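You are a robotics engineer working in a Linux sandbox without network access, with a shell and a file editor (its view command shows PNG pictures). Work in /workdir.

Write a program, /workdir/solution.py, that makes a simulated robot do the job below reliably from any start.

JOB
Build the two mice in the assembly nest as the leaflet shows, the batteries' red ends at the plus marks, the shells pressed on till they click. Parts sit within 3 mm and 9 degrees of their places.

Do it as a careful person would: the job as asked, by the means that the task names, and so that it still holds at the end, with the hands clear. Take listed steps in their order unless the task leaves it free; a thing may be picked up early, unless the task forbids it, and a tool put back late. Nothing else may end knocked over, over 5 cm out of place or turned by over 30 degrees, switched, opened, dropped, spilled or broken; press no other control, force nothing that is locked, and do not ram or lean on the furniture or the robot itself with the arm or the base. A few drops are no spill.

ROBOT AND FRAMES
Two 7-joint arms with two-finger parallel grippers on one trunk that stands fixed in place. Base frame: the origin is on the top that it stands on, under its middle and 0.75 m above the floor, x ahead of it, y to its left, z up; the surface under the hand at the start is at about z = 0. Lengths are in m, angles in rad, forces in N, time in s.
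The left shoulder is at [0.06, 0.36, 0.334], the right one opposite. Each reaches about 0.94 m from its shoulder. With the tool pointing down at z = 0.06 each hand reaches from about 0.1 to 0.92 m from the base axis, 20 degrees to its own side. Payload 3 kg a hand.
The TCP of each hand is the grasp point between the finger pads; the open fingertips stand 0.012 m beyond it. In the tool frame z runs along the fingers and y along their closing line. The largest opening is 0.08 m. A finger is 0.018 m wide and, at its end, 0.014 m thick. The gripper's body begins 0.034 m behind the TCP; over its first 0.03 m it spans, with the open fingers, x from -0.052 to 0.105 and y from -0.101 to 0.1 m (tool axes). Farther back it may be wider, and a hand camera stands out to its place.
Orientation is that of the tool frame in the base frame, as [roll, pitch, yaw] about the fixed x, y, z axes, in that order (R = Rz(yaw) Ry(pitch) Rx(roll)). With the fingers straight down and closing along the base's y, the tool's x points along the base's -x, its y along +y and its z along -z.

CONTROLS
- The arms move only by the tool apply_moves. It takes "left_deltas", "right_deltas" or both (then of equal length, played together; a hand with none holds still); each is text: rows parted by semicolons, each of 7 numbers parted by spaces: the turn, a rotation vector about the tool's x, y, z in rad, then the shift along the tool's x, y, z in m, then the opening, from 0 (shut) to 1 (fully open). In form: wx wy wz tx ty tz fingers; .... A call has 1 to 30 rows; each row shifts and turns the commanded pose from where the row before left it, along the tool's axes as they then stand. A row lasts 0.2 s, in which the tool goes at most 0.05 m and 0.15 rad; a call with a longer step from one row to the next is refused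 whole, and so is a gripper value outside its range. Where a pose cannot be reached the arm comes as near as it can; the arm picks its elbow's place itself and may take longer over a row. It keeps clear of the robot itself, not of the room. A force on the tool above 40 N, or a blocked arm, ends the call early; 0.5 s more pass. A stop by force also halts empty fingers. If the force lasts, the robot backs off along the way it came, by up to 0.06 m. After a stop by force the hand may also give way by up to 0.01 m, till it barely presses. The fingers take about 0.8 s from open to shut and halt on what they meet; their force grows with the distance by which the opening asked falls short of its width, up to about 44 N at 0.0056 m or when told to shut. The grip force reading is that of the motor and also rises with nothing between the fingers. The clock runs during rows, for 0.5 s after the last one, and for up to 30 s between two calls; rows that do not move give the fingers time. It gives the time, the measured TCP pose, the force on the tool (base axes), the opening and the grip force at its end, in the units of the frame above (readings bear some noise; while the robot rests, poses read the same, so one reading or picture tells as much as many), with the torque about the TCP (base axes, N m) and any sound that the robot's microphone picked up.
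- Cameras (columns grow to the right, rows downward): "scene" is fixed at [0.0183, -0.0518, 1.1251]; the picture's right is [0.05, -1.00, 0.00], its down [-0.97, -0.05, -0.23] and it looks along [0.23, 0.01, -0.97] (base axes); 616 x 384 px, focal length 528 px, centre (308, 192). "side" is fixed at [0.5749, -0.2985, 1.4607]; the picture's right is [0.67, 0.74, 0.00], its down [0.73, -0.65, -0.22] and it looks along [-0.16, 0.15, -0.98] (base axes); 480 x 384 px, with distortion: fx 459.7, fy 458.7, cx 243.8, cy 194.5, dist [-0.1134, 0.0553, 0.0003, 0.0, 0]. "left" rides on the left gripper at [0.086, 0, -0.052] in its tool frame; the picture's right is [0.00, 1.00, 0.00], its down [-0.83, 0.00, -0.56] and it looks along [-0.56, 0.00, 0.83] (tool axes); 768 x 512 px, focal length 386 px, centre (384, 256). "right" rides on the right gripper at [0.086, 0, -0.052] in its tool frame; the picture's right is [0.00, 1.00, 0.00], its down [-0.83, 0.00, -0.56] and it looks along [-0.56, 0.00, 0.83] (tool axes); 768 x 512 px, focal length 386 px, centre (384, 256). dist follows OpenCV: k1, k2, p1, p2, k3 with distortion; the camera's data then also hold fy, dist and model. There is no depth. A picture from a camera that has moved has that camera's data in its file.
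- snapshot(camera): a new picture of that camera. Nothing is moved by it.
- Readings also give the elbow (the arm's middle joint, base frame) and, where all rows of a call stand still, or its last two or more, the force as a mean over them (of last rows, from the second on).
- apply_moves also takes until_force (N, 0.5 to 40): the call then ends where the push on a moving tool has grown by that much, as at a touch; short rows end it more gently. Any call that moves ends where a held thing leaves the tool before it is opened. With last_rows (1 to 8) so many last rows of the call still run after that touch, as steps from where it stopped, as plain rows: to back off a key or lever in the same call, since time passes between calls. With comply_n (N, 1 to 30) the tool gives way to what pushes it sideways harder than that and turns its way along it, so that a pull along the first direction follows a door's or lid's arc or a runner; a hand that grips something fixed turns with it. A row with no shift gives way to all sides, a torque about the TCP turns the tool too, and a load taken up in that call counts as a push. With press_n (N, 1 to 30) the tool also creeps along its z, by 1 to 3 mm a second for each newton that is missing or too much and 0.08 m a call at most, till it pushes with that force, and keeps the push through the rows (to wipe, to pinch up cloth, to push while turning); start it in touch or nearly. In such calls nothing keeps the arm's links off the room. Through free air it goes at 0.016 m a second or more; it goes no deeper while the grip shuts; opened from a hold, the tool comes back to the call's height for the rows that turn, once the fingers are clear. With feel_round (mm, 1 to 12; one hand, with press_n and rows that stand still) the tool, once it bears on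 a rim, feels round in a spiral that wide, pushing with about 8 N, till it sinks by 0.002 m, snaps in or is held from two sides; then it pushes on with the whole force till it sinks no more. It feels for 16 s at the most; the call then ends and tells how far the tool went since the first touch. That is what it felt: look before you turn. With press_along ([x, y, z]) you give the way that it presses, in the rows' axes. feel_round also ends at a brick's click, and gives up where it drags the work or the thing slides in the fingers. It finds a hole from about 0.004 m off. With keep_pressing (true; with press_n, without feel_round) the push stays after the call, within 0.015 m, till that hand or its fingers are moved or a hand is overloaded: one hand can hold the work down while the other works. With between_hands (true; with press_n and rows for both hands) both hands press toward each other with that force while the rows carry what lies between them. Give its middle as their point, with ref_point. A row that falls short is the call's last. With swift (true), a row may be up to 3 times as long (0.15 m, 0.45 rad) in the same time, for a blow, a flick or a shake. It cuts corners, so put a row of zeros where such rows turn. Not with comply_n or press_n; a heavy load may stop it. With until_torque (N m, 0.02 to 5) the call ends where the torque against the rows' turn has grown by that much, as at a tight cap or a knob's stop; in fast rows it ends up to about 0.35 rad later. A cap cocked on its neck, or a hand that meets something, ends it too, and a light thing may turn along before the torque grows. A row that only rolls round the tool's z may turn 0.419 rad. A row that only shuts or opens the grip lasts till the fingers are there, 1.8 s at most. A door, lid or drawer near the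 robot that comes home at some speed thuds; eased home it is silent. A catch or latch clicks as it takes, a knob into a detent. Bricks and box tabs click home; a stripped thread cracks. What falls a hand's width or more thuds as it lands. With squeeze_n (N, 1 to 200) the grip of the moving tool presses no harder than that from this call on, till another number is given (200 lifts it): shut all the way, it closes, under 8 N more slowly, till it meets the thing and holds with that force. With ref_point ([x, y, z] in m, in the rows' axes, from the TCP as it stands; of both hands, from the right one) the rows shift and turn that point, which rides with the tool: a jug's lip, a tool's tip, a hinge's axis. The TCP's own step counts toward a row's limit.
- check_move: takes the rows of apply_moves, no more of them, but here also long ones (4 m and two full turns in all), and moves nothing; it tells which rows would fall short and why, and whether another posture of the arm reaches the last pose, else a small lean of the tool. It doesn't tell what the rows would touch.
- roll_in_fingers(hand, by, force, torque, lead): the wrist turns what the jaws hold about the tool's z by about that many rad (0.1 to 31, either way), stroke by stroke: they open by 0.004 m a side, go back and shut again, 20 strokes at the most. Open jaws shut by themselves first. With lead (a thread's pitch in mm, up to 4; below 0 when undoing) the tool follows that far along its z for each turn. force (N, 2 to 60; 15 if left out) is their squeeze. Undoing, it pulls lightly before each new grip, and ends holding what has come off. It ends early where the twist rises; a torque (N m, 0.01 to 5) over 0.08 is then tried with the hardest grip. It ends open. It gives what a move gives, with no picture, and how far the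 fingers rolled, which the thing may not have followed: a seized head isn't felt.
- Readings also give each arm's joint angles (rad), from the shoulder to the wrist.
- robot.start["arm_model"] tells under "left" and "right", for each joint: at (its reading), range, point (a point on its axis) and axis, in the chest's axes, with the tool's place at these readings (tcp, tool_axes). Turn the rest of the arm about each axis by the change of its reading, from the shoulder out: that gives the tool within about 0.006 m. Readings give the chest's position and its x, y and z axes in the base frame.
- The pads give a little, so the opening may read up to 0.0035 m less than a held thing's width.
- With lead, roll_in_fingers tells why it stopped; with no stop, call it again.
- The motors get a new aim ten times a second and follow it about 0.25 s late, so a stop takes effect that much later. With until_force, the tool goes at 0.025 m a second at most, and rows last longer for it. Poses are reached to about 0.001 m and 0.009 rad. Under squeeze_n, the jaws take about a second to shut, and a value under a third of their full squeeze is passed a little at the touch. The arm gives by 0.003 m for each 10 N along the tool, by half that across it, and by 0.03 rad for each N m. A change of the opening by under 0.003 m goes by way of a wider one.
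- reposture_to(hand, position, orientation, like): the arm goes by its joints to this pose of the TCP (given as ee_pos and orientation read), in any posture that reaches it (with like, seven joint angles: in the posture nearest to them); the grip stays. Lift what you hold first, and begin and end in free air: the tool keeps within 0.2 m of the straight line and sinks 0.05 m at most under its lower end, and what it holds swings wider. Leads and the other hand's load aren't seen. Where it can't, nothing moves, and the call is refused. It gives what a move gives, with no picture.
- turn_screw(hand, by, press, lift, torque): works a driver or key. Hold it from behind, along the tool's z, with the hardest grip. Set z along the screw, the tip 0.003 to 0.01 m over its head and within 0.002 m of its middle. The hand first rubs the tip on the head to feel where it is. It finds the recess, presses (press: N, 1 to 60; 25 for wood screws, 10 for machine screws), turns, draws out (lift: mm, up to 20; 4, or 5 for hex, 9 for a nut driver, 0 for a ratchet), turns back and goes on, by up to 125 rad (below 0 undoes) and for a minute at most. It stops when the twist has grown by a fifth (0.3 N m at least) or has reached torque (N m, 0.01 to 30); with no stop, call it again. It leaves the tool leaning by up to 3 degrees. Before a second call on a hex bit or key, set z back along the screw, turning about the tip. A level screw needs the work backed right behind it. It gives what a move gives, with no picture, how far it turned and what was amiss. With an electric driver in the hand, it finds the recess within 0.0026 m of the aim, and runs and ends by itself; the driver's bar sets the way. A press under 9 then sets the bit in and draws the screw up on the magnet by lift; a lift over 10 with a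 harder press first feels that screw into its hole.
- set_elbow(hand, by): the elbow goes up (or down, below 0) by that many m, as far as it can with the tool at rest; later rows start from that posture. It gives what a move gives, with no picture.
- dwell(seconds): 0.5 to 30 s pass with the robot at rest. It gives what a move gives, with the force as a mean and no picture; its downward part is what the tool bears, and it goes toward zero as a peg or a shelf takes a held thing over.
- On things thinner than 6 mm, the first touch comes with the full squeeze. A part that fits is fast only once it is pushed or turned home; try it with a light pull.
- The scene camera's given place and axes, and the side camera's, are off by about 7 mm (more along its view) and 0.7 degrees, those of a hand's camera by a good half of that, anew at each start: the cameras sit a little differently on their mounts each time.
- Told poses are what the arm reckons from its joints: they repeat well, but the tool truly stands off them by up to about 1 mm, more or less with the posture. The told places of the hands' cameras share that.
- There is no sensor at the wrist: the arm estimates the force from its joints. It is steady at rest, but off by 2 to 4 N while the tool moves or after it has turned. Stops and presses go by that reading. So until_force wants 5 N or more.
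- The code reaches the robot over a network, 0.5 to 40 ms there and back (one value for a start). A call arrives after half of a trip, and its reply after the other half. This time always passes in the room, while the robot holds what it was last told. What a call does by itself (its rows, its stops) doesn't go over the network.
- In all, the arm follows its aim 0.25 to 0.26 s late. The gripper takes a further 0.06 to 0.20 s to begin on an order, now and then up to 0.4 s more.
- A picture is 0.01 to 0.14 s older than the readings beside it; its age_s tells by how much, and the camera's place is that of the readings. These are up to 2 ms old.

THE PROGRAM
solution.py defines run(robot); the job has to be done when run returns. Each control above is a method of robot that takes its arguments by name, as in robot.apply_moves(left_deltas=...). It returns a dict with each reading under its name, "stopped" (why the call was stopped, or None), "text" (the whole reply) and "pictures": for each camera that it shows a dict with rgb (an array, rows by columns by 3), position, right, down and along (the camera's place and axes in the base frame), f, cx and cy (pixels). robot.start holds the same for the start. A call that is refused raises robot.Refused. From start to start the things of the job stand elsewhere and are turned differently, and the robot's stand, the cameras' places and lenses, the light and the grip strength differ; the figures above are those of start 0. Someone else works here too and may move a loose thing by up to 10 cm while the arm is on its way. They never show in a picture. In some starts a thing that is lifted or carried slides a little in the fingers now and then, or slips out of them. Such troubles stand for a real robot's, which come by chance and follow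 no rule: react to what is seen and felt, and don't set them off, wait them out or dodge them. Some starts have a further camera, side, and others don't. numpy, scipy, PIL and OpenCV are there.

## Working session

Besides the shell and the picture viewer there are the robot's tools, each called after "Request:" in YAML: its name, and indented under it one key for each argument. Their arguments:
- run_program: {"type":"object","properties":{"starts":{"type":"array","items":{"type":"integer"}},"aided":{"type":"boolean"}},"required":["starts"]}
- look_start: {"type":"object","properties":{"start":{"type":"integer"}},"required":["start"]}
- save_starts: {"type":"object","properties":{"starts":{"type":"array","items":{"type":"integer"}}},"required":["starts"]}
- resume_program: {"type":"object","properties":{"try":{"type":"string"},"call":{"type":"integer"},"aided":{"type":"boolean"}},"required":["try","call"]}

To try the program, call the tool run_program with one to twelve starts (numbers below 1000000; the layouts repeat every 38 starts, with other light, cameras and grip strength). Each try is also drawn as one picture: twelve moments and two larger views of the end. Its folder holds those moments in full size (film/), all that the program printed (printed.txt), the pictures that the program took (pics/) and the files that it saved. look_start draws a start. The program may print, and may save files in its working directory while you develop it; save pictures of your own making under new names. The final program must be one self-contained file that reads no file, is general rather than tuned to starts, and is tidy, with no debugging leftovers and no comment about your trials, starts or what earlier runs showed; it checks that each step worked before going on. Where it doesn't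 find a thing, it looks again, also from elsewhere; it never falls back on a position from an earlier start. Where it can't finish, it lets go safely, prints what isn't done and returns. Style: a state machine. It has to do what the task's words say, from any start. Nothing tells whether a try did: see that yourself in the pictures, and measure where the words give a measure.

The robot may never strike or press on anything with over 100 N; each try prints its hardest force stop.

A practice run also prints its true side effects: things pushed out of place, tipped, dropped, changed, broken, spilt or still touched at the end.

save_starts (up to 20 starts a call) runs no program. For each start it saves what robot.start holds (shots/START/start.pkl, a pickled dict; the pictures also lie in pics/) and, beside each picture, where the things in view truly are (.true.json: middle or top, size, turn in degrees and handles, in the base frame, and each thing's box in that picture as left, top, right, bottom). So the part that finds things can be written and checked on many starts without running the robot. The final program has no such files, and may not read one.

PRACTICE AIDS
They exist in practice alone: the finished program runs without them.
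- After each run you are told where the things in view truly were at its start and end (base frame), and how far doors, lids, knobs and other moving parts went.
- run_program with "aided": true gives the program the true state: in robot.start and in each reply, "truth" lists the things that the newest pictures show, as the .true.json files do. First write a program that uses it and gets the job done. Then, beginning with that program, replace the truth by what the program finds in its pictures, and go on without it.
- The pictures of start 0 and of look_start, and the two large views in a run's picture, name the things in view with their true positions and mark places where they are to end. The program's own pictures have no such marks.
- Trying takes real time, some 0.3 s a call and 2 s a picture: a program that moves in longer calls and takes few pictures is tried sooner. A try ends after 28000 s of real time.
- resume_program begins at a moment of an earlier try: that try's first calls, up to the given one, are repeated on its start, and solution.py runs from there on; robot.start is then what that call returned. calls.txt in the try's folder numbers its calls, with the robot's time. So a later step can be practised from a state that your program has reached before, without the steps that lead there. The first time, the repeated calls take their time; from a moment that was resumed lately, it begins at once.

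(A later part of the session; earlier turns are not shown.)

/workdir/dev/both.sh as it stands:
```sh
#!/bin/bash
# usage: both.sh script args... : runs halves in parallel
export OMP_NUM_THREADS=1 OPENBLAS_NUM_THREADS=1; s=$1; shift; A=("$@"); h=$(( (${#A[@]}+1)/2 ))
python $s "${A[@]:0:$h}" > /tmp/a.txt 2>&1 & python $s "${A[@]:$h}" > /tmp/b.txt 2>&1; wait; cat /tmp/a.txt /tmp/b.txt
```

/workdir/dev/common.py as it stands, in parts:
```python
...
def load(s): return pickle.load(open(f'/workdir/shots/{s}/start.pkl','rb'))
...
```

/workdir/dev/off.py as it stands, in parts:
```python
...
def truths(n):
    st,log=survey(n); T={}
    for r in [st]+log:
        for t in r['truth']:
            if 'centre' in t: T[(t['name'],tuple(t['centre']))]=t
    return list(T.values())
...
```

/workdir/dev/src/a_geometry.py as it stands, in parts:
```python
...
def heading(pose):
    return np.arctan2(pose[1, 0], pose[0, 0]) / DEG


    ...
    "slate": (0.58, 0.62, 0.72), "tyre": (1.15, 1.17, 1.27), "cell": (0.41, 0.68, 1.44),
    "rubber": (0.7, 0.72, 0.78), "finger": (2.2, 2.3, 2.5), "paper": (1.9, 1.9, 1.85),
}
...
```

Request:
run_program:
  starts: [25,26,27,28,29,30,31,32,33,34,35,36]
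  aided: true

```text
start 25: the program ran to its end; ended at 23 s after 20 calls; force stops 0; side effects: none; picture: runs/017_start25/film.png
truly, at the start (base frame, m): white mouse base middle [0.431, 0.227, 0.008], turned -1.0 degrees; circuit board middle [0.418, 0.046, 0.017], turned 111.0 degrees; scroll wheel middle [0.222, 0.267, 0.026], turned -117.0 degrees; red-tipped battery middle [0.231, 0.031, 0.005], turned -132.0 degrees; small receiver middle [0.446, -0.1, 0.009], turned 49.0 degrees; blue mouse base middle [0.12, 0.073, 0.008], turned 176.0 degrees; circuit board middle [0.314, -0.094, 0.013], turned 43.0 degrees; scroll wheel middle [0.28, -0.205, 0.026], turned -90.0 degrees; red-tipped battery middle [0.289, -0.353, 0.005], turned -54.0 degrees; small receiver middle [0.173, -0.169, 0.009], turned -141.0 degrees; white button shell middle [0.596, 0.335, 0.015], turned -136.0 degrees; white battery cover middle [0.324, 0.428, 0.015], turned -79.0 degrees; blue button shell middle [0.428, -0.166, 0.015], turned 173.0 degrees; blue battery cover middle [0.388, -0.341, 0.015], turned -10.0 degrees; leaflet middle [0.591, -0.031, 0.133], turned -91.0 degrees; parts holder middle [0.28, -0.205, 0.014], turned -90.0 degrees
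truly, at the end (base frame, m): white mouse base middle [0.431, 0.227, 0.008], turned -1.0 degrees; circuit board middle [0.418, 0.046, 0.017], turned 111.0 degrees; scroll wheel middle [0.222, 0.267, 0.026], turned -117.0 degrees; red-tipped battery middle [0.231, 0.031, 0.005], turned -132.0 degrees; small receiver middle [0.446, -0.1, 0.009], turned 49.0 degrees; blue mouse base middle [0.12, 0.073, 0.008], turned 176.0 degrees; circuit board middle [0.314, -0.094, 0.013], turned 43.0 degrees; scroll wheel middle [0.28, -0.205, 0.026], turned -90.0 degrees; red-tipped battery middle [0.289, -0.353, 0.005], turned -54.0 degrees; small receiver middle [0.173, -0.169, 0.009], turned -141.0 degrees; white button shell middle [0.596, 0.335, 0.015], turned -136.0 degrees; white battery cover middle [0.324, 0.428, 0.015], turned -79.0 degrees; blue button shell middle [0.428, -0.166, 0.015], turned 173.0 degrees; blue battery cover middle [0.388, -0.341, 0.015], turned -10.0 degrees
joint err 0.05298653306867618
t 26

start 26: the program ran to its end; ended at 24 s after 20 calls; force stops 0; side effects: none; picture: runs/017_start26/film.png
truly, at the start (base frame, m): white mouse base middle [0.424, 0.33, 0.008], turned 6.0 degrees; circuit board middle [0.446, 0.5, 0.009], turned 124.0 degrees; scroll wheel middle [0.218, 0.266, 0.026], turned -92.0 degrees; red-tipped battery middle [0.384, 0.154, 0.013], turned 86.0 degrees; blue mouse base middle [0.39, -0.113, 0.008], turned -96.0 degrees; circuit board middle [0.277, -0.141, 0.016], turned -88.0 degrees; scroll wheel middle [0.203, -0.169, 0.026], turned -111.0 degrees; red-tipped battery middle [0.297, -0.095, 0.009], turned -68.0 degrees; small receiver middle [0.445, -0.189, 0.009], turned -36.0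 degrees; white button shell middle [0.254, 0.026, 0.015], turned -15.0 degrees; white battery cover middle [0.34, 0.469, 0.015], turned 14.0 degrees; blue button shell middle [0.49, -0.26, 0.015], turned 9.0 degrees; blue battery cover middle [0.415, -0.431, 0.015], turned 119.0 degrees; leaflet middle [0.614, 0.032, 0.133], turned -90.0 degrees; parts holder middle [0.203, -0.169, 0.014], turned -111.0 degrees
truly, at the end (base frame, m): white mouse base middle [0.424, 0.33, 0.008], turned 6.0 degrees; circuit board middle [0.446, 0.5, 0.009], turned 124.0 degrees; scroll wheel middle [0.218, 0.266, 0.026], turned -92.0 degrees; red-tipped battery middle [0.384, 0.154, 0.013], turned 86.0 degrees; small receiver middle [0.119, 0.016, 0.009], turned -114.0 degrees; blue mouse base middle [0.39, -0.113, 0.008], turned -96.0 degrees; circuit board middle [0.277, -0.141, 0.016], turned -88.0 degrees; scroll wheel middle [0.203, -0.169, 0.026], turned -111.0 degrees; red-tipped battery middle [0.297, -0.095, 0.009], turned -68.0 degrees; small receiver middle [0.445, -0.189, 0.009], turned -36.0 degrees; white button shell middle [0.254, 0.026, 0.015], turned -15.0 degrees; white battery cover middle [0.34, 0.469, 0.015], turned 14.0 degrees; blue button shell middle [0.49, -0.26, 0.015], turned 9.0 degrees; blue battery cover middle [0.415, -0.431, 0.015], turned 119.0 degrees
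t 27

start 27: the program ran to its end; ended at 25 s after 20 calls; force stops 0; side effects: none; picture: runs/017_start27/film.png
truly, at the start (base frame, m): white mouse base middle [0.351, 0.259, 0.008], turned -117.0 degrees; circuit board middle [0.441, 0.49, 0.009], turned 26.0 degrees; scroll wheel middle [0.167, 0.207, 0.026], turned -69.0 degrees; red-tipped battery middle [0.3, 0.14, 0.013], turned -128.0 degrees; small receiver middle [0.476, 0.37, 0.009], turned 163.0 degrees; blue mouse base middle [0.189, 0.04, 0.008], turned 131.0 degrees; circuit board middle [0.345, 0.042, 0.017], turned -131.0 degrees; scroll wheel middle [0.209, -0.123, 0.026], turned -91.0 degrees; red-tipped battery middle [0.268, -0.095, 0.005], turned -47.0 degrees; white button shell middle [0.54, 0.336, 0.015], turned -52.0 degrees; white battery cover middle [0.348, 0.437, 0.015], turned 107.0 degrees; blue button shell middle [0.425, -0.313, 0.015], turned -72.0 degrees; blue battery cover middle [0.189, -0.288, 0.015], turned -91.0 degrees; leaflet middle [0.586, 0.032, 0.133], turned -91.0 degrees
truly, at the end (base frame, m): white mouse base middle [0.351, 0.259, 0.008], turned -117.0 degrees; circuit board middle [0.441, 0.49, 0.009], turned 26.0 degrees; scroll wheel middle [0.167, 0.207, 0.026], turned -69.0 degrees; red-tipped battery middle [0.3, 0.14, 0.013], turned -128.0 degrees; small receiver middle [0.476, 0.37, 0.009], turned 163.0 degrees; blue mouse base middle [0.189, 0.04, 0.008], turned 131.0 degrees; circuit board middle [0.345, 0.042, 0.017], turned -131.0 degrees; scroll wheel middle [0.209, -0.123, 0.026], turned -91.0 degrees; red-tipped battery middle [0.268, -0.095, 0.005], turned -47.0 degrees; small receiver middle [0.303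, -0.402, 0.009], turned -33.0 degrees; white button shell middle [0.54, 0.336, 0.015], turned -52.0 degrees; white battery cover middle [0.348, 0.437, 0.015], turned 107.0 degrees; blue button shell middle [0.425, -0.313, 0.015], turned -72.0 degrees; blue battery cover middle [0.189, -0.288, 0.015], turned -91.0 degrees
joint err 0.05338932835080146
t 30

start 28: the program ran to its end; ended at 23 s after 20 calls; force stops 0; side effects: none; picture: runs/017_start28/film.png
truly, at the start (base frame, m): white mouse base middle [0.189, -0.282, 0.008], turned 51.0 degrees; circuit board middle [0.403, -0.06, 0.009], turned 14.0 degrees; scroll wheel middle [0.172, -0.034, 0.026], turned -118.0 degrees; red-tipped battery middle [0.388, 0.039, 0.005], turned -69.0 degrees; small receiver middle [0.399, 0.087, 0.009], turned 71.0 degrees; blue mouse base middle [0.353, -0.711, 0.008], turned 43.0 degrees; circuit board middle [0.486, -0.304, 0.009], turned 87.0 degrees; scroll wheel middle [0.371, -0.479, 0.026], turned -114.0 degrees; red-tipped battery middle [0.327, -0.252, 0.013], turned -3.0 degrees; white button shell middle [0.475, -0.044, 0.015], turned -10.0 degrees; white battery cover middle [0.259, 0.116, 0.015], turned 16.0 degrees; blue button shell middle [0.545, -0.574, 0.015], turned -23.0 degrees; blue battery cover middle [0.15, -0.48, 0.015], turned 93.0 degrees; parts holder middle [0.371, -0.479, 0.014], turned -114.0 degrees; leaflet middle [0.619, -0.26, 0.133], turned -90.0 degrees; parts holder middle [0.172, -0.033, 0.014], turned -118.0 degrees
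truly, at the end (base frame, m): white mouse base middle [0.189, -0.282, 0.008], turned 51.0 degrees; circuit board middle [0.403, -0.06, 0.009], turned 14.0 degrees; scroll wheel middle [0.172, -0.034, 0.026], turned -118.0 degrees; red-tipped battery middle [0.388, 0.039, 0.005], turned -69.0 degrees; small receiver middle [0.399, 0.087, 0.009], turned 71.0 degrees; blue mouse base middle [0.353, -0.711, 0.008], turned 43.0 degrees; circuit board middle [0.486, -0.304, 0.009], turned 87.0 degrees; scroll wheel middle [0.371, -0.479, 0.026], turned -114.0 degrees; red-tipped battery middle [0.327, -0.252, 0.013], turned -3.0 degrees; small receiver middle [0.321, -0.623, 0.009], turned 127.0 degrees; white button shell middle [0.475, -0.044, 0.015], turned -10.0 degrees; white battery cover middle [0.259, 0.116, 0.015], turned 16.0 degrees; blue button shell middle [0.545, -0.574, 0.015], turned -23.0 degrees; blue battery cover middle [0.15, -0.48, 0.015], turned 93.0 degrees; parts holder middle [0.371, -0.479, 0.014], turned -114.0 degrees; leaflet middle [0.619, -0.26, 0.133], turned -90.0 degrees
joint err 0.05034768577086124
t 25

start 29: the program ran to its end; ended at 23 s after 20 calls; force stops 0; side effects: none; picture: runs/017_start29/film.png
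truly, at the start (base frame, m): white mouse base middle [0.424, 0.129, 0.008], turned -94.0 degrees; circuit board middle [0.441, -0.037, 0.017], turned -81.0 degrees; scroll wheel middle [0.23, 0.147, 0.026], turned -91.0 degrees; red-tipped battery middle [0.193, 0.232, 0.017], turned -88.0 degrees; small receiver middle [0.319, 0.298, 0.009], turned 43.0 degrees; blue mouse base middle [0.438, -0.271, 0.008], turned 155.0 degrees; circuit board middle [0.195, -0.023, 0.009], turned -130.0 degrees; scroll wheel middle [0.207, -0.279, 0.026], turned -103.0 degrees; red-tipped battery middle [0.616, -0.385, 0.005], turned -59.0 degrees; white button shell middle [0.437, 0.267, 0.015], turned 62.0 degrees; white battery cover middle [0.517, 0.25, 0.015], turned 86.0 degrees; blue button shell middle [0.329, -0.21, 0.015], turned -13.0 degrees; blue battery cover middle [0.426, -0.421, 0.015], turned -4.0 degrees; leaflet middle [0.614, -0.1, 0.133], turned -91.0 degrees; parts holder middle [0.23, 0.147, 0.014], turned -91.0 degrees; guide bridge middle [0.465, 0.54, 0.006], turned -87.0 degrees
truly, at the end (base frame, m): white mouse base middle [0.424, 0.129, 0.008], turned -94.0 degrees; circuit board middle [0.441, -0.037, 0.017], turned -81.0 degrees; scroll wheel middle [0.23, 0.147, 0.026], turned -91.0 degrees; red-tipped battery middle [0.193, 0.232, 0.017], turned -88.0 degrees; small receiver middle [0.319, 0.298, 0.009], turned 43.0 degrees; blue mouse base middle [0.438, -0.271, 0.008], turned 155.0 degrees; circuit board middle [0.195, -0.023, 0.009], turned -130.0 degrees; scroll wheel middle [0.207, -0.279, 0.026], turned -103.0 degrees; red-tipped battery middle [0.616, -0.385, 0.005], turned -59.0 degrees; small receiver middle [0.108, -0.102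, 0.009], turned 18.0 degrees; white button shell middle [0.437, 0.267, 0.015], turned 62.0 degrees; white battery cover middle [0.517, 0.25, 0.015], turned 86.0 degrees; blue button shell middle [0.329, -0.21, 0.015], turned -13.0 degrees; blue battery cover middle [0.426, -0.421, 0.015], turned -4.0 degrees; parts holder middle [0.207, -0.279, 0.014], turned -103.0 degrees
t 30

start 30: the program ran to its end; ended at 25 s after 20 calls; force stops 0; side effects: none; picture: runs/017_start30/film.png
truly, at the start (base frame, m): white mouse base middle [0.356, 0.16, 0.008], turned -93.0 degrees; circuit board middle [0.41, 0.174, 0.014], turned -59.0 degrees; scroll wheel middle [0.232, 0.245, 0.026], turned -96.0 degrees; red-tipped battery middle [0.173, 0.05, 0.005], turned 178.0 degrees; small receiver middle [0.046, 0.232, 0.009], turned 51.0 degrees; blue mouse base middle [0.22, -0.469, 0.008], turned -66.0 degrees; circuit board middle [0.418, -0.112, 0.009], turned 166.0 degrees; scroll wheel middle [0.224, -0.265, 0.026], turned -116.0 degrees; red-tipped battery middle [0.15, -0.066, 0.005], turned -132.0 degrees; white button shell middle [0.361, 0.3, 0.015], turned -71.0 degrees; white battery cover middle [0.322, 0.398, 0.015], turned 128.0 degrees; blue button shell middle [0.535, -0.383, 0.015], turned -134.0 degrees; blue battery cover middle [0.389, -0.221, 0.015], turned -129.0 degrees; leaflet middle [0.552, -0.006, 0.133], turned -88.0 degrees; parts holder middle [0.224, -0.265, 0.014], turned -116.0 degrees; parts holder middle [0.232, 0.245, 0.014], turned -96.0 degrees
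truly, at the end (base frame, m): white mouse base middle [0.356, 0.16, 0.008], turned -93.0 degrees; circuit board middle [0.41, 0.174, 0.014], turned -59.0 degrees; scroll wheel middle [0.232, 0.245, 0.026], turned -96.0 degrees; red-tipped battery middle [0.173, 0.05, 0.005], turned 178.0 degrees; small receiver middle [0.046, 0.232, 0.009], turned 51.0 degrees; blue mouse base middle [0.22, -0.469, 0.008], turned -66.0 degrees; circuit board middle [0.418, -0.112, 0.009], turned 166.0 degrees; scroll wheel middle [0.224, -0.265, 0.026], turned -116.0 degrees; red-tipped battery middle [0.15, -0.066, 0.005], turned -132.0 degrees; small receiver middle [0.247, -0.146, 0.009], turned 123.0 degrees; white button shell middle [0.361, 0.3, 0.015], turned -71.0 degrees; white battery cover middle [0.322, 0.398, 0.015], turned 128.0 degrees; blue button shell middle [0.535, -0.383, 0.015], turned -134.0 degrees; blue battery cover middle [0.389, -0.221, 0.015], turned -129.0 degrees; parts holder middle [0.224, -0.265, 0.014], turned -116.0 degrees
t 29

start 31: the program ran to its end; ended at 23 s after 20 calls; force stops 0; side effects: none; picture: runs/017_start31/film.png
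truly, at the start (base frame, m): white mouse base middle [0.351, 0.101, 0.008], turned -99.0 degrees; circuit board middle [0.368, 0.202, 0.009], turned 158.0 degrees; scroll wheel middle [0.153, 0.082, 0.026], turned -124.0 degrees; red-tipped battery middle [0.478, 0.026, 0.005], turned 86.0 degrees; small receiver middle [0.59, 0.333, 0.009], turned 63.0 degrees; blue mouse base middle [0.427, -0.225, 0.008], turned -100.0 degrees; circuit board middle [0.27, -0.009, 0.013], turned 95.0 degrees; scroll wheel middle [0.266, -0.335, 0.026], turned -83.0 degrees; red-tipped battery middle [0.381, -0.047, 0.013], turned 149.0 degrees; small receiver middle [0.226, -0.101, 0.009], turned -167.0 degrees; white button shell middle [0.469, 0.218, 0.015], turned -172.0 degrees; white battery cover middle [0.355, 0.309, 0.015], turned -26.0 degrees; blue button shell middle [0.145, -0.078, 0.015], turned 66.0 degrees; blue battery cover middle [0.476, -0.388, 0.015], turned 87.0 degrees; leaflet middle [0.612, -0.079, 0.133], turned -92.0 degrees; guide bridge middle [0.465, 0.54, 0.006], turned -87.0 degrees
truly, at the end (base frame, m): white mouse base middle [0.351, 0.101, 0.008], turned -99.0 degrees; circuit board middle [0.368, 0.202, 0.009], turned 158.0 degrees; scroll wheel middle [0.153, 0.082, 0.026], turned -124.0 degrees; red-tipped battery middle [0.478, 0.026, 0.005], turned 86.0 degrees; small receiver middle [0.59, 0.333, 0.009], turned 63.0 degrees; blue mouse base middle [0.427, -0.225, 0.008], turned -100.0 degrees; circuit board middle [0.27, -0.009, 0.013], turned 95.0 degrees; scroll wheel middle [0.266, -0.335, 0.026], turned -83.0 degrees; red-tipped battery middle [0.381, -0.047, 0.013], turned 149.0 degrees; small receiver middle [0.226, -0.101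, 0.009], turned -167.0 degrees; white button shell middle [0.469, 0.218, 0.015], turned -172.0 degrees; white battery cover middle [0.355, 0.309, 0.015], turned -26.0 degrees; blue button shell middle [0.145, -0.078, 0.015], turned 66.0 degrees; blue battery cover middle [0.476, -0.388, 0.015], turned 87.0 degrees; parts holder middle [0.266, -0.335, 0.014], turned -83.0 degrees
joint err 0.05063440857263035
t 26

start 32: the program ran to its end; ended at 27 s after 20 calls; force stops 0; side effects: none; picture: runs/017_start32/film.png
truly, at the start (base frame, m): white mouse base middle [0.167, -0.104, 0.008], turned 127.0 degrees; circuit board middle [0.237, -0.053, 0.009], turned 43.0 degrees; red-tipped battery middle [0.101, 0.164, 0.005], turned -130.0 degrees; small receiver middle [0.458, -0.195, 0.009], turned 146.0 degrees; blue mouse base middle [0.468, -0.466, 0.008], turned -167.0 degrees; circuit board middle [0.361, -0.169, 0.019], turned -19.0 degrees; scroll wheel middle [0.34, -0.279, 0.026], turned -82.0 degrees; red-tipped battery middle [0.214, -0.438, 0.005], turned 166.0 degrees; white button shell middle [0.479, 0.276, 0.015], turned 89.0 degrees; white battery cover middle [0.465, 0.378, 0.015], turned -170.0 degrees; blue button shell middle [0.539, -0.291, 0.015], turned -98.0 degrees; blue battery cover middle [0.106, -0.229, 0.015], turned -93.0 degrees; leaflet middle [0.602, -0.024, 0.133], turned -95.0 degrees; parts holder middle [0.34, -0.279, 0.014], turned -82.0 degrees
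truly, at the end (base frame, m): white mouse base middle [0.167, -0.104, 0.008], turned 127.0 degrees; circuit board middle [0.237, -0.053, 0.009], turned 43.0 degrees; scroll wheel middle [0.153, 0.117, 0.026], turned -109.0 degrees; red-tipped battery middle [0.101, 0.164, 0.005], turned -130.0 degrees; small receiver middle [0.458, -0.195, 0.009], turned 146.0 degrees; blue mouse base middle [0.468, -0.466, 0.008], turned -167.0 degrees; circuit board middle [0.361, -0.169, 0.019], turned -19.0 degrees; red-tipped battery middle [0.214, -0.438, 0.005], turned 166.0 degrees; white button shell middle [0.479, 0.276, 0.015], turned 89.0 degrees; white battery cover middle [0.465, 0.378, 0.015], turned -170.0 degrees; blue button shell middle [0.539, -0.291, 0.015], turned -98.0 degrees; blue battery cover middle [0.106, -0.229, 0.015], turned -93.0 degrees; parts holder middle [0.34, -0.279, 0.014], turned -82.0 degrees
t 25

start 33: the program ran to its end; ended at 24 s after 20 calls; force stops 0; side effects: none; picture: runs/017_start33/film.png
truly, at the start (base frame, m): white mouse base middle [0.223, 0.554, 0.008], turned 174.0 degrees; circuit board middle [0.178, 0.399, 0.009], turned 65.0 degrees; scroll wheel middle [0.28, 0.385, 0.026], turned -90.0 degrees; red-tipped battery middle [0.187, 0.236, 0.005], turned 69.0 degrees; small receiver middle [0.603, 0.413, 0.009], turned -52.0 degrees; blue mouse base middle [0.516, -0.228, 0.008], turned -153.0 degrees; circuit board middle [0.139, -0.091, 0.009], turned -70.0 degrees; scroll wheel middle [0.215, -0.103, 0.026], turned -77.0 degrees; red-tipped battery middle [0.444, 0.036, 0.013], turned 88.0 degrees; small receiver middle [0.377, -0.316, 0.009], turned 68.0 degrees; white button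 shell middle [0.258, 0.176, 0.015], turned -86.0 degrees; white battery cover middle [0.421, 0.533, 0.015], turned 144.0 degrees; blue button shell middle [0.346, -0.027, 0.015], turned -53.0 degrees; blue battery cover middle [0.384, -0.144, 0.015], turned 69.0 degrees; leaflet middle [0.586, 0.136, 0.133], turned -86.0 degrees; parts holder middle [0.28, 0.385, 0.014], turned -90.0 degrees
truly, at the end (base frame, m): white mouse base middle [0.223, 0.554, 0.008], turned 174.0 degrees; circuit board middle [0.178, 0.399, 0.009], turned 65.0 degrees; scroll wheel middle [0.28, 0.385, 0.026], turned -90.0 degrees; red-tipped battery middle [0.187, 0.236, 0.005], turned 69.0 degrees; small receiver middle [0.603, 0.413, 0.009], turned -52.0 degrees; blue mouse base middle [0.516, -0.228, 0.008], turned -153.0 degrees; circuit board middle [0.139, -0.091, 0.009], turned -70.0 degrees; scroll wheel middle [0.215, -0.103, 0.026], turned -77.0 degrees; red-tipped battery middle [0.444, 0.036, 0.013], turned 88.0 degrees; small receiver middle [0.377, -0.316, 0.009], turned 68.0 degrees; white button shell middle [0.258, 0.176, 0.015], turned -86.0 degrees; white battery cover middle [0.421, 0.533, 0.015], turned 144.0 degrees; blue button shell middle [0.346, -0.027, 0.015], turned -53.0 degrees; blue battery cover middle [0.384, -0.144, 0.015], turned 69.0 degrees
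joint err 0.051372893122891505
t 24

start 34: the program ran to its end; ended at 26 s after 20 calls; force stops 0; side effects: none; picture: runs/017_start34/film.png
truly, at the start (base frame, m): white mouse base middle [0.532, 0.086, 0.008], turned 43.0 degrees; circuit board middle [0.446, 0.293, 0.009], turned 98.0 degrees; scroll wheel middle [0.293, 0.049, 0.026], turned -91.0 degrees; red-tipped battery middle [0.15, 0.083, 0.005], turned -121.0 degrees; small receiver middle [0.275, 0.15, 0.004], turned 88.0 degrees; blue mouse base middle [0.201, -0.132, 0.008], turned -147.0 degrees; circuit board middle [0.241, -0.555, 0.009], turned 108.0 degrees; scroll wheel middle [0.227, -0.323, 0.026], turned -90.0 degrees; red-tipped battery middle [0.46, -0.419, 0.005], turned 41.0 degrees; white button shell middle [0.419, 0.05, 0.015], turned 14.0 degrees; white battery cover middle [0.335, 0.246, 0.015], turned -5.0 degrees; blue button shell middle [0.441, -0.341, 0.015], turned -47.0 degrees; blue battery cover middle [0.498, -0.493, 0.015], turned 19.0 degrees; leaflet middle [0.609, -0.209, 0.133], turned -87.0 degrees; parts holder middle [0.293, 0.049, 0.014], turned -91.0 degrees; parts holder middle [0.227, -0.323, 0.014], turned -90.0 degrees
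truly, at the end (base frame, m): white mouse base middle [0.532, 0.086, 0.008], turned 43.0 degrees; circuit board middle [0.446, 0.293, 0.009], turned 98.0 degrees; scroll wheel middle [0.293, 0.049, 0.026], turned -91.0 degrees; red-tipped battery middle [0.15, 0.083, 0.005], turned -121.0 degrees; small receiver middle [0.275, 0.15, 0.004], turned 88.0 degrees; blue mouse base middle [0.201, -0.132, 0.008], turned -147.0 degrees; circuit board middle [0.241, -0.555, 0.009], turned 108.0 degrees; scroll wheel middle [0.227, -0.323, 0.026], turned -90.0 degrees; red-tipped battery middle [0.46, -0.419, 0.005], turned 41.0 degrees; white button shell middle [0.419, 0.05, 0.015], turned 14.0 degrees; white battery cover middle [0.335, 0.246, 0.015], turned -5.0 degrees; blue button shell middle [0.441, -0.341, 0.015], turned -47.0 degrees; blue battery cover middle [0.498, -0.493, 0.015], turned 19.0 degrees; parts holder middle [0.227, -0.323, 0.014], turned -90.0 degrees; leaflet middle [0.609, -0.209, 0.133], turned -87.0 degrees
joint err 0.052490302006605094
t 25

start 35: the program ran to its end; ended at 23 s after 20 calls; force stops 0; side effects: none; picture: runs/017_start35/film.png
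truly, at the start (base frame, m): white mouse base middle [0.138, 0.135, 0.008], turned 142.0 degrees; circuit board middle [0.484, 0.144, 0.009], turned 155.0 degrees; scroll wheel middle [0.28, 0.235, 0.026], turned -90.0 degrees; red-tipped battery middle [0.253, 0.108, 0.005], turned -126.0 degrees; small receiver middle [0.345, 0.239, 0.009], turned 89.0 degrees; blue mouse base middle [0.249, -0.415, 0.008], turned -138.0 degrees; circuit board middle [0.344, -0.076, 0.029], turned -89.0 degrees; scroll wheel middle [0.259, -0.233, 0.026], turned -68.0 degrees; red-tipped battery middle [0.477, -0.251, 0.005], turned -67.0 degrees; small receiver middle [0.145, -0.058, 0.009], turned -169.0 degrees; white button shell middle [0.51, 0.358, 0.015], turned -22.0 degrees; white battery cover middle [0.309, 0.426, 0.015], turned 148.0 degrees; blue button shell middle [0.237, -0.049, 0.015], turned 136.0 degrees; blue battery cover middle [0.576, -0.397, 0.015], turned 39.0 degrees; leaflet middle [0.619, -0.01, 0.133], turned -90.0 degrees; parts holder middle [0.28, 0.235, 0.014], turned -90.0 degrees
truly, at the end (base frame, m): white mouse base middle [0.138, 0.135, 0.008], turned 142.0 degrees; circuit board middle [0.484, 0.144, 0.009], turned 155.0 degrees; scroll wheel middle [0.28, 0.235, 0.026], turned -90.0 degrees; red-tipped battery middle [0.253, 0.108, 0.005], turned -126.0 degrees; small receiver middle [0.345, 0.239, 0.009], turned 89.0 degrees; blue mouse base middle [0.249, -0.415, 0.008], turned -138.0 degrees; circuit board middle [0.344, -0.076, 0.029], turned -89.0 degrees; scroll wheel middle [0.259, -0.233, 0.026], turned -68.0 degrees; red-tipped battery middle [0.477, -0.251, 0.005], turned -67.0 degrees; small receiver middle [0.145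, -0.058, 0.009], turned -169.0 degrees; white button shell middle [0.51, 0.358, 0.015], turned -22.0 degrees; white battery cover middle [0.309, 0.426, 0.015], turned 148.0 degrees; blue button shell middle [0.237, -0.049, 0.015], turned 136.0 degrees; blue battery cover middle [0.576, -0.397, 0.015], turned 39.0 degrees
joint err 0.05004565255079663
t 28

start 36: the program ran to its end; ended at 27 s after 21 calls; force stops 0; side effects: none; picture: runs/017_start36/film.png
truly, at the start (base frame, m): white mouse base middle [0.582, 0.29, 0.008], turned 119.0 degrees; circuit board middle [0.377, 0.223, 0.009], turned 22.0 degrees; scroll wheel middle [0.286, 0.143, 0.026], turned -84.0 degrees; red-tipped battery middle [0.205, -0.031, 0.005], turned 85.0 degrees; blue mouse base middle [0.382, -0.22, 0.008], turned 51.0 degrees; circuit board middle [0.375, -0.325, 0.009], turned -176.0 degrees; scroll wheel middle [0.218, -0.301, 0.026], turned -63.0 degrees; red-tipped battery middle [0.21, -0.449, 0.005], turned -141.0 degrees; white button shell middle [0.399, 0.1, 0.015], turned -119.0 degrees; white battery cover middle [0.132, 0.107, 0.015], turned 100.0 degrees; blue button shell middle [0.462, -0.421, 0.015], turned -56.0 degrees; blue battery cover middle [0.233, -0.126, 0.015], turned -177.0 degrees; leaflet middle [0.613, -0.036, 0.133], turned -88.0 degrees; parts holder middle [0.218, -0.301, 0.014], turned -63.0 degrees
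truly, at the end (base frame, m): white mouse base middle [0.582, 0.29, 0.008], turned 119.0 degrees; circuit board middle [0.377, 0.223, 0.009], turned 22.0 degrees; scroll wheel middle [0.286, 0.143, 0.026], turned -84.0 degrees; red-tipped battery middle [0.205, -0.031, 0.005], turned 85.0 degrees; small receiver middle [0.212, 0.246, 0.009], turned 86.0 degrees; blue mouse base middle [0.382, -0.22, 0.008], turned 51.0 degrees; circuit board middle [0.375, -0.325, 0.009], turned -176.0 degrees; scroll wheel middle [0.218, -0.301, 0.026], turned -63.0 degrees; red-tipped battery middle [0.21, -0.449, 0.005], turned -141.0 degrees; small receiver middle [0.299, -0.424, 0.009], turned -147.0 degrees; white button shell middle [0.399, 0.1, 0.015], turned -119.0 degrees; white battery cover middle [0.132, 0.107, 0.015], turned 100.0 degrees; blue button shell middle [0.462, -0.421, 0.015], turned -56.0 degrees; blue battery cover middle [0.233, -0.126, 0.015], turned -177.0 degrees; parts holder middle [0.218, -0.301, 0.014], turned -63.0 degrees
joint err 0.05215793007608671
t 29
```

Request:
run_program:
  starts: [37]
  aided: true

```text
start 37: the program ran to its end; ended at 24 s after 20 calls; force stops 0; side effects: none; picture: runs/018_start37/film.png
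truly, at the start (base frame, m): white mouse base middle [0.412, 0.118, 0.008], turned -89.0 degrees; circuit board middle [0.178, 0.161, 0.009], turned 148.0 degrees; scroll wheel middle [0.27, 0.19, 0.026], turned -88.0 degrees; red-tipped battery middle [0.394, 0.263, 0.005], turned -107.0 degrees; small receiver middle [0.175, -0.116, 0.009], turned 7.0 degrees; blue mouse base middle [0.497, -0.371, 0.008], turned 14.0 degrees; circuit board middle [0.368, 0.021, 0.024], turned 90.0 degrees; scroll wheel middle [0.325, -0.318, 0.026], turned -88.0 degrees; red-tipped battery middle [0.194, -0.405, 0.005], turned -39.0 degrees; small receiver middle [0.24, -0.198, 0.009], turned 88.0 degrees; white button shell middle [0.388, 0.335, 0.015], turned -9.0 degrees; white battery cover middle [0.221, 0.343, 0.015], turned 15.0 degrees; blue button shell middle [0.25, -0.131, 0.015], turned -20.0 degrees; blue battery cover middle [0.39, -0.48, 0.015], turned 140.0 degrees; leaflet middle [0.611, -0.043, 0.133], turned -88.0 degrees; parts holder middle [0.325, -0.318, 0.014], turned -88.0 degrees
truly, at the end (base frame, m): white mouse base middle [0.412, 0.118, 0.008], turned -89.0 degrees; circuit board middle [0.178, 0.161, 0.009], turned 148.0 degrees; scroll wheel middle [0.27, 0.19, 0.026], turned -88.0 degrees; red-tipped battery middle [0.394, 0.263, 0.005], turned -107.0 degrees; small receiver middle [0.175, -0.116, 0.009], turned 7.0 degrees; blue mouse base middle [0.497, -0.371, 0.008], turned 14.0 degrees; circuit board middle [0.368, 0.021, 0.024], turned 90.0 degrees; scroll wheel middle [0.325, -0.318, 0.026], turned -88.0 degrees; red-tipped battery middle [0.194, -0.405, 0.005], turned -39.0 degrees; small receiver middle [0.24, -0.198, 0.009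], turned 88.0 degrees; white button shell middle [0.388, 0.335, 0.015], turned -9.0 degrees; white battery cover middle [0.221, 0.343, 0.015], turned 15.0 degrees; blue button shell middle [0.25, -0.131, 0.015], turned -20.0 degrees; blue battery cover middle [0.39, -0.48, 0.015], turned 140.0 degrees; parts holder middle [0.325, -0.318, 0.014], turned -88.0 degrees
t 28
```

```bash
cd /workdir/dev; sed -i 's/"paper": (1.9, 1.9, 1.85)/"paper": (1.6, 1.63, 1.7)/' src/a_geometry.py; time ./both.sh t_find.py $(seq 0 37)
```

```text
0 16 11s 
1 16 11s blubas 1.04/0.62 !3mm 180deg(0.22,-0.01)t0
2 16 10s rec 1.50/0.77 !2mm 13deg(0.07,0.17)t0
3 16 11s 
4 16 11s blucov 1.38/0.76 !11mm 94deg(0.62,-0.17)t0
5 16 10s 
6 16 9s 
CAL 7 left 0.67 [0.22 0.67 0.23 0.22 0.1  0.14 0.23]
7 16 11s boa 0.81/0.00; blucov 1.23/0.69 !5mm 9deg(0.12,-0.68)t0
8 16 9s 
9 16 9s 
CAL 10 left 0.73 [0.2  0.12 0.75 0.08 0.19 0.08 0.76]
10 16 10s 
11 16 10s boa 0.90/0.00
12 16 12s boa 0.66/0.00 !8mm 16deg(0.15,0.21)t24
13 16 11s 
14 16 11s 
15 16 10s 
16 16 10s 
17 16 10s 
18 16 10s 
19 16 11s 
CAL 20 right 0.70 [0.32 0.3  0.71 0.71 0.32 0.12 0.32]
20 15 10s MISS leaflet [0.595, -0.222, 0.133]; MISS leaflet [0.618, 0.62, 0.133]
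21 16 9s 
22 16 11s lea 1.12/0.00 !5mm -0deg(0.55,0.16)t0
23 16 10s 
24 16 10s 
25 16 10s hol 0.98/0.00 !7mm -0deg(0.29,-0.20)t0; rec 1.21/0.81 !3mm -12deg(0.45,-0.10)t0
26 16 10s rec 0.98/0.88 !178mm -50deg(0.30,-0.08)t0; MISS small receiver [0.445, -0.189, 0.009]
CAL 27 right 0.70 [0.69 0.32 0.41 0.13 0.22 0.2  0.68]
27 16 10s 
28 16 9s blucov 1.23/0.74 !4mm -11deg(0.15,-0.48)t0; MISS leaflet [0.618, 0.62, 0.133]
29 16 9s 
30 16 9s rec 1.44/1.12 !3mm -12deg(0.04,0.23)t0
31 16 11s 
32 16 11s 
33 16 10s 
34 16 9s 
CAL 35 right 0.70 [0.16 0.2  0.14 0.15 0.18 0.1  0.7 ]
35 16 11s hol 1.37/0.00 !6mm 0deg(0.26,-0.23)t0; boa 1.31/0.00 !5mm -0deg(0.34,-0.07)t0; blushe 1.50/0.63 !5mm 0deg(0.24,-0.04)t0; rec 1.61/0.86 !6mm -5deg(0.14,-0.05)t0
36 16 10s whicov 1.17/0.00 !10mm -104deg(0.12,0.10)t0
37 16 11s whicov 1.27/0.00 !8mm 97deg(0.23,0.35)t0
real	3m17.454s
user	6m13.152s
sys	0m4.256s
```

```bash
cd /workdir/runs; for r in 008 010 011 013; do echo == $r; tail -n +3 ${r}_start0/solution.py | cut -c1-260; done; echo; cut -c1-200 013_start0/printed.txt | head -50
```

```text
== 008
def run(robot):
    x=Lab(robot); L,R=x.L,x.R; rig=x.rig
    try:
        for a in (L,R): x.go(a,F(.40,a.shoulder[1]*.95,.36,0)@DOWN)
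        x.pick(R,'board2',G(7.95,9.8,180),.0146,25)
        T=F(.42,-.37,0,0)@inverse(R.grip)
        x.go(R,shift(z=.08)@T); x.push(R,T,.005,.003,6); x.release(R,'nest',inverse(x.W['nest'])@F(.42,-.37,0,0)); x.park(R); x.ims=[]
        x.pick(L,'wbase',G(-5,1.2),.0574)
        T=x.hover(L,'nest',SEAT['wbase'],.022); x.push(L,T,.009,.004,6); x.release(L,'nest',SEAT['wbase']); x.mark('a')
        x.pick(L,'board1',G(7.95,9.8),.0146,25)
        T=x.hover(L,'wbase',SEAT['board'],.015); x.push(L,T,.007,.004,6); x.release(L,'wbase',SEAT['board']); x.park(L); x.mark('b')
        x.pick(R,'wheel1',G(0,3.6),.0068,25)
        T=x.hover(R,'board1',SEAT['wheel'],.015); x.push(R,T,.008,.004,6); x.release(R,'board1',SEAT['wheel']); x.mark('c')
        x.pick(R,'bat2',G(0,-2.2,90),.0104,25)
        T=x.hover(R,'wbase',SEAT['bat'],.02); x.push(R,T,.01,.0,6); x.release(R,'wbase',SEAT['bat'],.004); x.mark('d')
    finally: x.done()
== 010
def run(robot):
    x=Lab(robot,'d'); L,R=x.L,x.R; rig=x.rig
    try:
        x.pick(R,'rx1',G(0,9.5,0),.0156,25)
        T=x.hover(R,'wbase',SEAT['rx'],.016); x.push(R,T,.009,.004,6); x.release(R,'wbase',SEAT['rx']); x.mark('e')
        x.pick(R,'wshell',G(11.5,1.5,180),.0574)
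        T=x.hover(R,'wbase',SEAT['shell'],.035); x.push(R,T,.01,.004,6);x.push(R,T,.0,.01,20); print(rig.last['text'][-400:]); x.release(R,'wbase',SEAT['shell']); x.park(R); x.mark('f')
        x.pick(L,'wcover',G(-9.5,1.5),.0574)
        T=x.hover(L,'wbase',SEAT['shell'],.035); x.push(L,T,.01,.004,6);x.push(L,T,.0,.01,20); x.release(L,'wbase',SEAT['shell']); x.mark('g')
    finally: x.done()
== 011
def run(robot):
    x=Lab(robot,'d'); L,R=x.L,x.R; rig=x.rig
    try:
        x.park(L)
        x.pick(R,'rx1',G(0,9.5,0),.0156,200)
        T=x.hover(R,'wbase',SEAT['rx'],.013)
        for dx,dy in [(0,0),(.5,0),(-.5,0),(0,.5),(0,-.5),(1,0),(-1,0),(0,1),(0,-1),(0,0)]:
            U=T@shift(dx*MM,dy*MM); rig.slide(R,shift(z=.009)@U,pace=.002); e=d6(T,R.pose)[:3]
            ok=rig.slide(R,shift(z=.003)@U,pace=.001,until_force=5); print((dx,dy),e,ok,d6(T,R.pose)[:3],R.force); rig.slide(R,shift(z=.009)@U,pace=.002,rest=0)
        v=x.inhand(R,'again'); x.fit('wbase',v,(1.5,1.5,.3,.3,.3,1)); T=x.W['wbase']@SEAT['rx']@inverse(R.grip)
        U=T@shift(1.2*MM,.8*MM); rig.slide(R,shift(z=.0075)@U,pace=.002)
        t=rig.last['time_s']; rig.play(R,[R.aim]*3,press_n=8,feel_round=3); x.say(R,'feel '+str(d6(T,R.pose))); print(rig.last['time_s']-t,{k:v for k,v in rig.last.items() if not k.startswith(('left','right','chest','text'))})
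        x.inhand(R,'in')
        x.release(R,'wbase',SEAT['rx']); x.mark('e')
        x.pick(R,'wshell',G(11.5,1.5,180),.0574)
        T=x.hover(R,'wbase',SEAT['shell'],.035); x.push(R,T,.01,.004,6);x.push(R,T,.0,.01,20); x.release(R,'wbase',SEAT['shell']); x.mark('f')
        x.pick(R,'wcover',G(-9.5,1.5),.0574)
        T=x.hover(R,'wbase',SEAT['shell'],.035); x.push(R,T,.01,.004,6);x.push(R,T,.0,.01,20); x.release(R,'wbase',SEAT['shell']); x.mark('g')
    finally: x.done()
== 013
def run(robot):
    x=Lab(robot,'f'); L,R=x.L,x.R; rig=x.rig
    def press(a,T,tag,force,depth=.012):
        rig.slide(a,shift(z=.004)@T); rig.slide(a,shift(z=-depth)@T,pace=.001,until_force=force); x.say(a,tag+str(d6(T,a.pose)[:3]))
    try:
        x.W['wbase']=F(.3632,-.004,.0198,1.7)
        x.go(R,F(.33,-.5,.36,-40)@DOWN)
        x.pick(L,'wcover',G(-9.5,1.5,0),.0574)
        T=x.hover(L,'wbase',SEAT['shell'],.035); x.push(L,T,.01,.004,5)
        for k in range(12):
            rig.slide(L,shift(z=-.0008)@L.aim); x.say(L,'step'+str(d6(T,L.pose)[:3]))
            if L.force[2]>24: break
        rig.slide(L,L.pose); x.say(L,'unload'+str(d6(T,L.pose)[:3]))
        for k in range(3): rig.slide(L,shift(z=.001)@L.aim); x.say(L,'pull'+str(d6(T,L.pose)[:3]))
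        rig.slide(L,T); x.release(L,'wbase',SEAT['shell'])
        rig.jaws(L,0)
        for xx in (-12,12):
            U=x.W['wbase']@G(xx,36.4,0); rig.slide(L,shift(z=.02)@U); press(L,U,'top5 ',5); press(L,U,'top20 ',20); rig.slide(L,shift(z=.02)@U)
        rig.jaws(L,OPEN)
        for yaw in (90,): x.go(L,x.W['wbase']@G(0,80,yaw)@turn('y',-25)); v=x.look(L,'end'); x.show(v,'end','wbase','wshell','wcover')
    finally: x.done()

PICK wcover
  fit wcover [-0.09  0.13 -0.04  0.    0.02  0.  ] 0.96 100
   down [-0.08  0.41  0.16 -0.32 -0.02  0.01] z 13.1 lag [-0.08  0.41  0.16] F [ 1.6 -1.7  0.3] w 69.0 g 0.0 {}
   shut z 13.1 lag [-0.13  0.5   0.16] F [ 1.6 -1.3  0.3] w 56.2 g 44.5 {}
   up z 109.8 lag [ 0.19 -0.24  0.2 ] F [ 1.8 -0.3 -1.9] w 56.2 g 44.0 {}
  fit wcover [ 0.    0.44  0.18  0.06 -0.17  0.21] 0.90 194
  fit wcover [-0.    0.02 -0.03  0.04  0.05 -0.03] 0.46 271
  fit wbase [-0.59 -0.05 -0.    0.    0.02  0.06] 0.44 299
   above [ -0.63  -0.13 -10.32  -0.01  -0.18   0.07] z 49.1 lag [-0.66 -0.18 -0.32] F [-0.8 -0.5  0.4] w 56.2 g 43.9 {}
   pushed [-0.35 -0.36 -1.62 -0.01 -0.06  0.07] z 40.4 lag [-0.36 -0.37 -0.02] F [ 1.3 -0.5  0.5] w 56.2 g 43.5 {'stopped': 'stopped in row 13 (left hand): the force on the tool changed'}
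   step[-0.35 -0.46 -1.52] z 40.3 lag [-0.35 -0.47 -0.72] F [ 0.3 -0.8  1.6] w 56.2 g 44.0 {}
   step[-0.54 -0.67 -1.42] z 40.2 lag [-0.54 -0.67 -1.42] F [0.5 0.3 4.5] w 56.2 g 44.2 {}
   step[-0.64 -0.67 -1.42] z 40.2 lag [-0.64 -0.67 -2.22] F [0.9 0.4 4.3] w 56.2 g 43.6 {}
   step[-0.35 -0.46 -1.32] z 40.1 lag [-0.35 -0.46 -2.92] F [1.3 0.8 6.4] w 56.2 g 43.6 {}
   step[-0.64 -0.87 -1.12] z 39.9 lag [-0.63 -0.86 -3.52] F [-0.4  3.1  8.4] w 56.2 g 44.0 {}
   step[-0.65 -0.67 -1.12] z 39.9 lag [-0.64 -0.66 -4.32] F [1.4 1.5 9.4] w 56.2 g 43.8 {}
   step[-0.54 -0.77 -0.72] z 39.5 lag [-0.53 -0.75 -4.72] F [ 1.4  1.8 11.4] w 56.2 g 43.6 {}
   step[-0.54 -0.77 -0.32] z 39.1 lag [-0.53 -0.75 -5.12] F [ 0.8  2.1 11.6] w 56.2 g 44.0 {}
   step[-0.75 -0.58 -0.02] z 38.8 lag [-0.73 -0.56 -5.62] F [ 0.9  2.5 13.9] w 56.0 g 43.4 {'heard': 'snap'}
   step[-0.95 -0.69 -0.02] z 38.8 lag [-0.93 -0.66 -6.42] F [-0.3  3.4 15.2] w 56.0 g 44.3 {}
   step[-1.15 -0.69 -0.02] z 38.8 lag [-1.13 -0.66 -7.22] F [-1.7  1.5 16.8] w 56.0 g 44.1 {}
   step[-1.34 -0.9   0.08] z 38.7 lag [-1.32 -0.86 -7.92] F [-2.2  2.3 20.2] w 56.0 g 43.6 {}
   unload[-1.65 -0.6  -0.52] z 39.3 lag [-0.31  0.29 -0.6 ] F [-1.   0.8  1.7] w 56.0 g 44.0 {}
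   pull[-1.65 -0.6  -0.92] z 39.7 lag [-0.31  0.29  0.  ] F [-0.9  0.8  1.6] w 56.0 g 43.9 {}
   pull[-1.64 -0.7  -1.72] z 40.5 lag [-0.3   0.19  0.2 ] F [-0.3 -0.2 -0.7] w 56.0 g 44.2 {}
   pull[-1.64 -0.59 -2.52] z 41.3 lag [-0.31  0.29  0.4 ] F [-0.4 -0.6 -0.7] w 56.0 g 44.5 {}
   open z 38.8 lag [ 0.15 -0.46 -0.02] F [ 0.5  0.  -0.6] w 64.0 g 0.2 {}
  fit wcover [ 0.14 -0.39  0.97 -0.04 -0.32 -0.6 ] 0.67 80
   top5 [ 0.43  0.05 -1.6 ] z 69.6 lag [0.43 0.05 0.  ] F [-0.2  1.2 -0.1] w 0.0 g 34.3 {'stopped': 'stopped in row 5 (left hand): the force on the tool changed '}
   top20 [-0.45 -0.57 -1.3 ] z 69.3 lag [-0.45 -0.58  0.  ] F [-0.8 -1.4  1.6] w 0.0 g 34.2 {'stopped': 'stopped in row 12 (left hand): the force on the tool changed'}
   top5 [ 0.24 -0.69 -1.11] z 69.1 lag [ 0.24 -0.69 -0.01] F [ 0.2 -0.9 -0.7] w 0.0 g 34.4 {'stopped': 'stopped in row 7 (left hand): the force on the tool changed '}
   top20 [-0.14 -1.2  -1.01] z 69.0 lag [-0.14 -1.2  -0.01] F [-2.2 -1.6  3.8] w 0.0 g 34.6 {'stopped': 'stopped in row 13 (left hand): the force on the tool changed'}
```

```bash
cd /workdir; df -h . | tail -1; du -sh runs survey; ls runs/016_start26 runs/016_start26/pics; cat runs/016_start26/calls.txt | head -8 | cut -c1-200; cd dev; python - <<'E'
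from t_find import *
import collections
d=[]
for n in range(38):
    F=pickle.load(open(f'/workdir/survey/found{n}.pkl','rb')); ne=[p for k,p,s in F if k=='nest'][0]; L=[t for t in truths(n) if t['name']=='leaflet' and abs(t['centre'][1]-ne[1,3])<.3][0]
    d.append((n,ne[0,3],ne[1,3],heading(ne),L['centre'][0]-ne[0,3],L['centre'][1]-ne[1,3],L['yaw']+90))
d=np.array(d); np.set_printoptions(precision=3); print(d.min(0),d.max(0)); print(d[[20,28,34,7]])
E
```

```text
/dev/vda        252G  2.7G   79G   4% /
669M	runs
389M	survey
[ 0.     0.313 -0.36  -0.242  0.222 -0.072 -5.   ] [37.     0.368  0.141  0.314  0.257  0.071  6.   ]
[[20.     0.363 -0.261  0.021  0.232  0.039 -1.   ]
 [28.     0.364 -0.261  0.079  0.255  0.001  0.   ]
 [34.     0.365 -0.159  0.109  0.244 -0.05   3.   ]
 [ 7.     0.366 -0.36   0.063  0.25  -0.004 -1.   ]]ls: cannot access 'runs/016_start26': No such file or directory
ls: cannot access 'runs/016_start26/pics': No such file or directory
cat: runs/016_start26/calls.txt: No such file or directory
```

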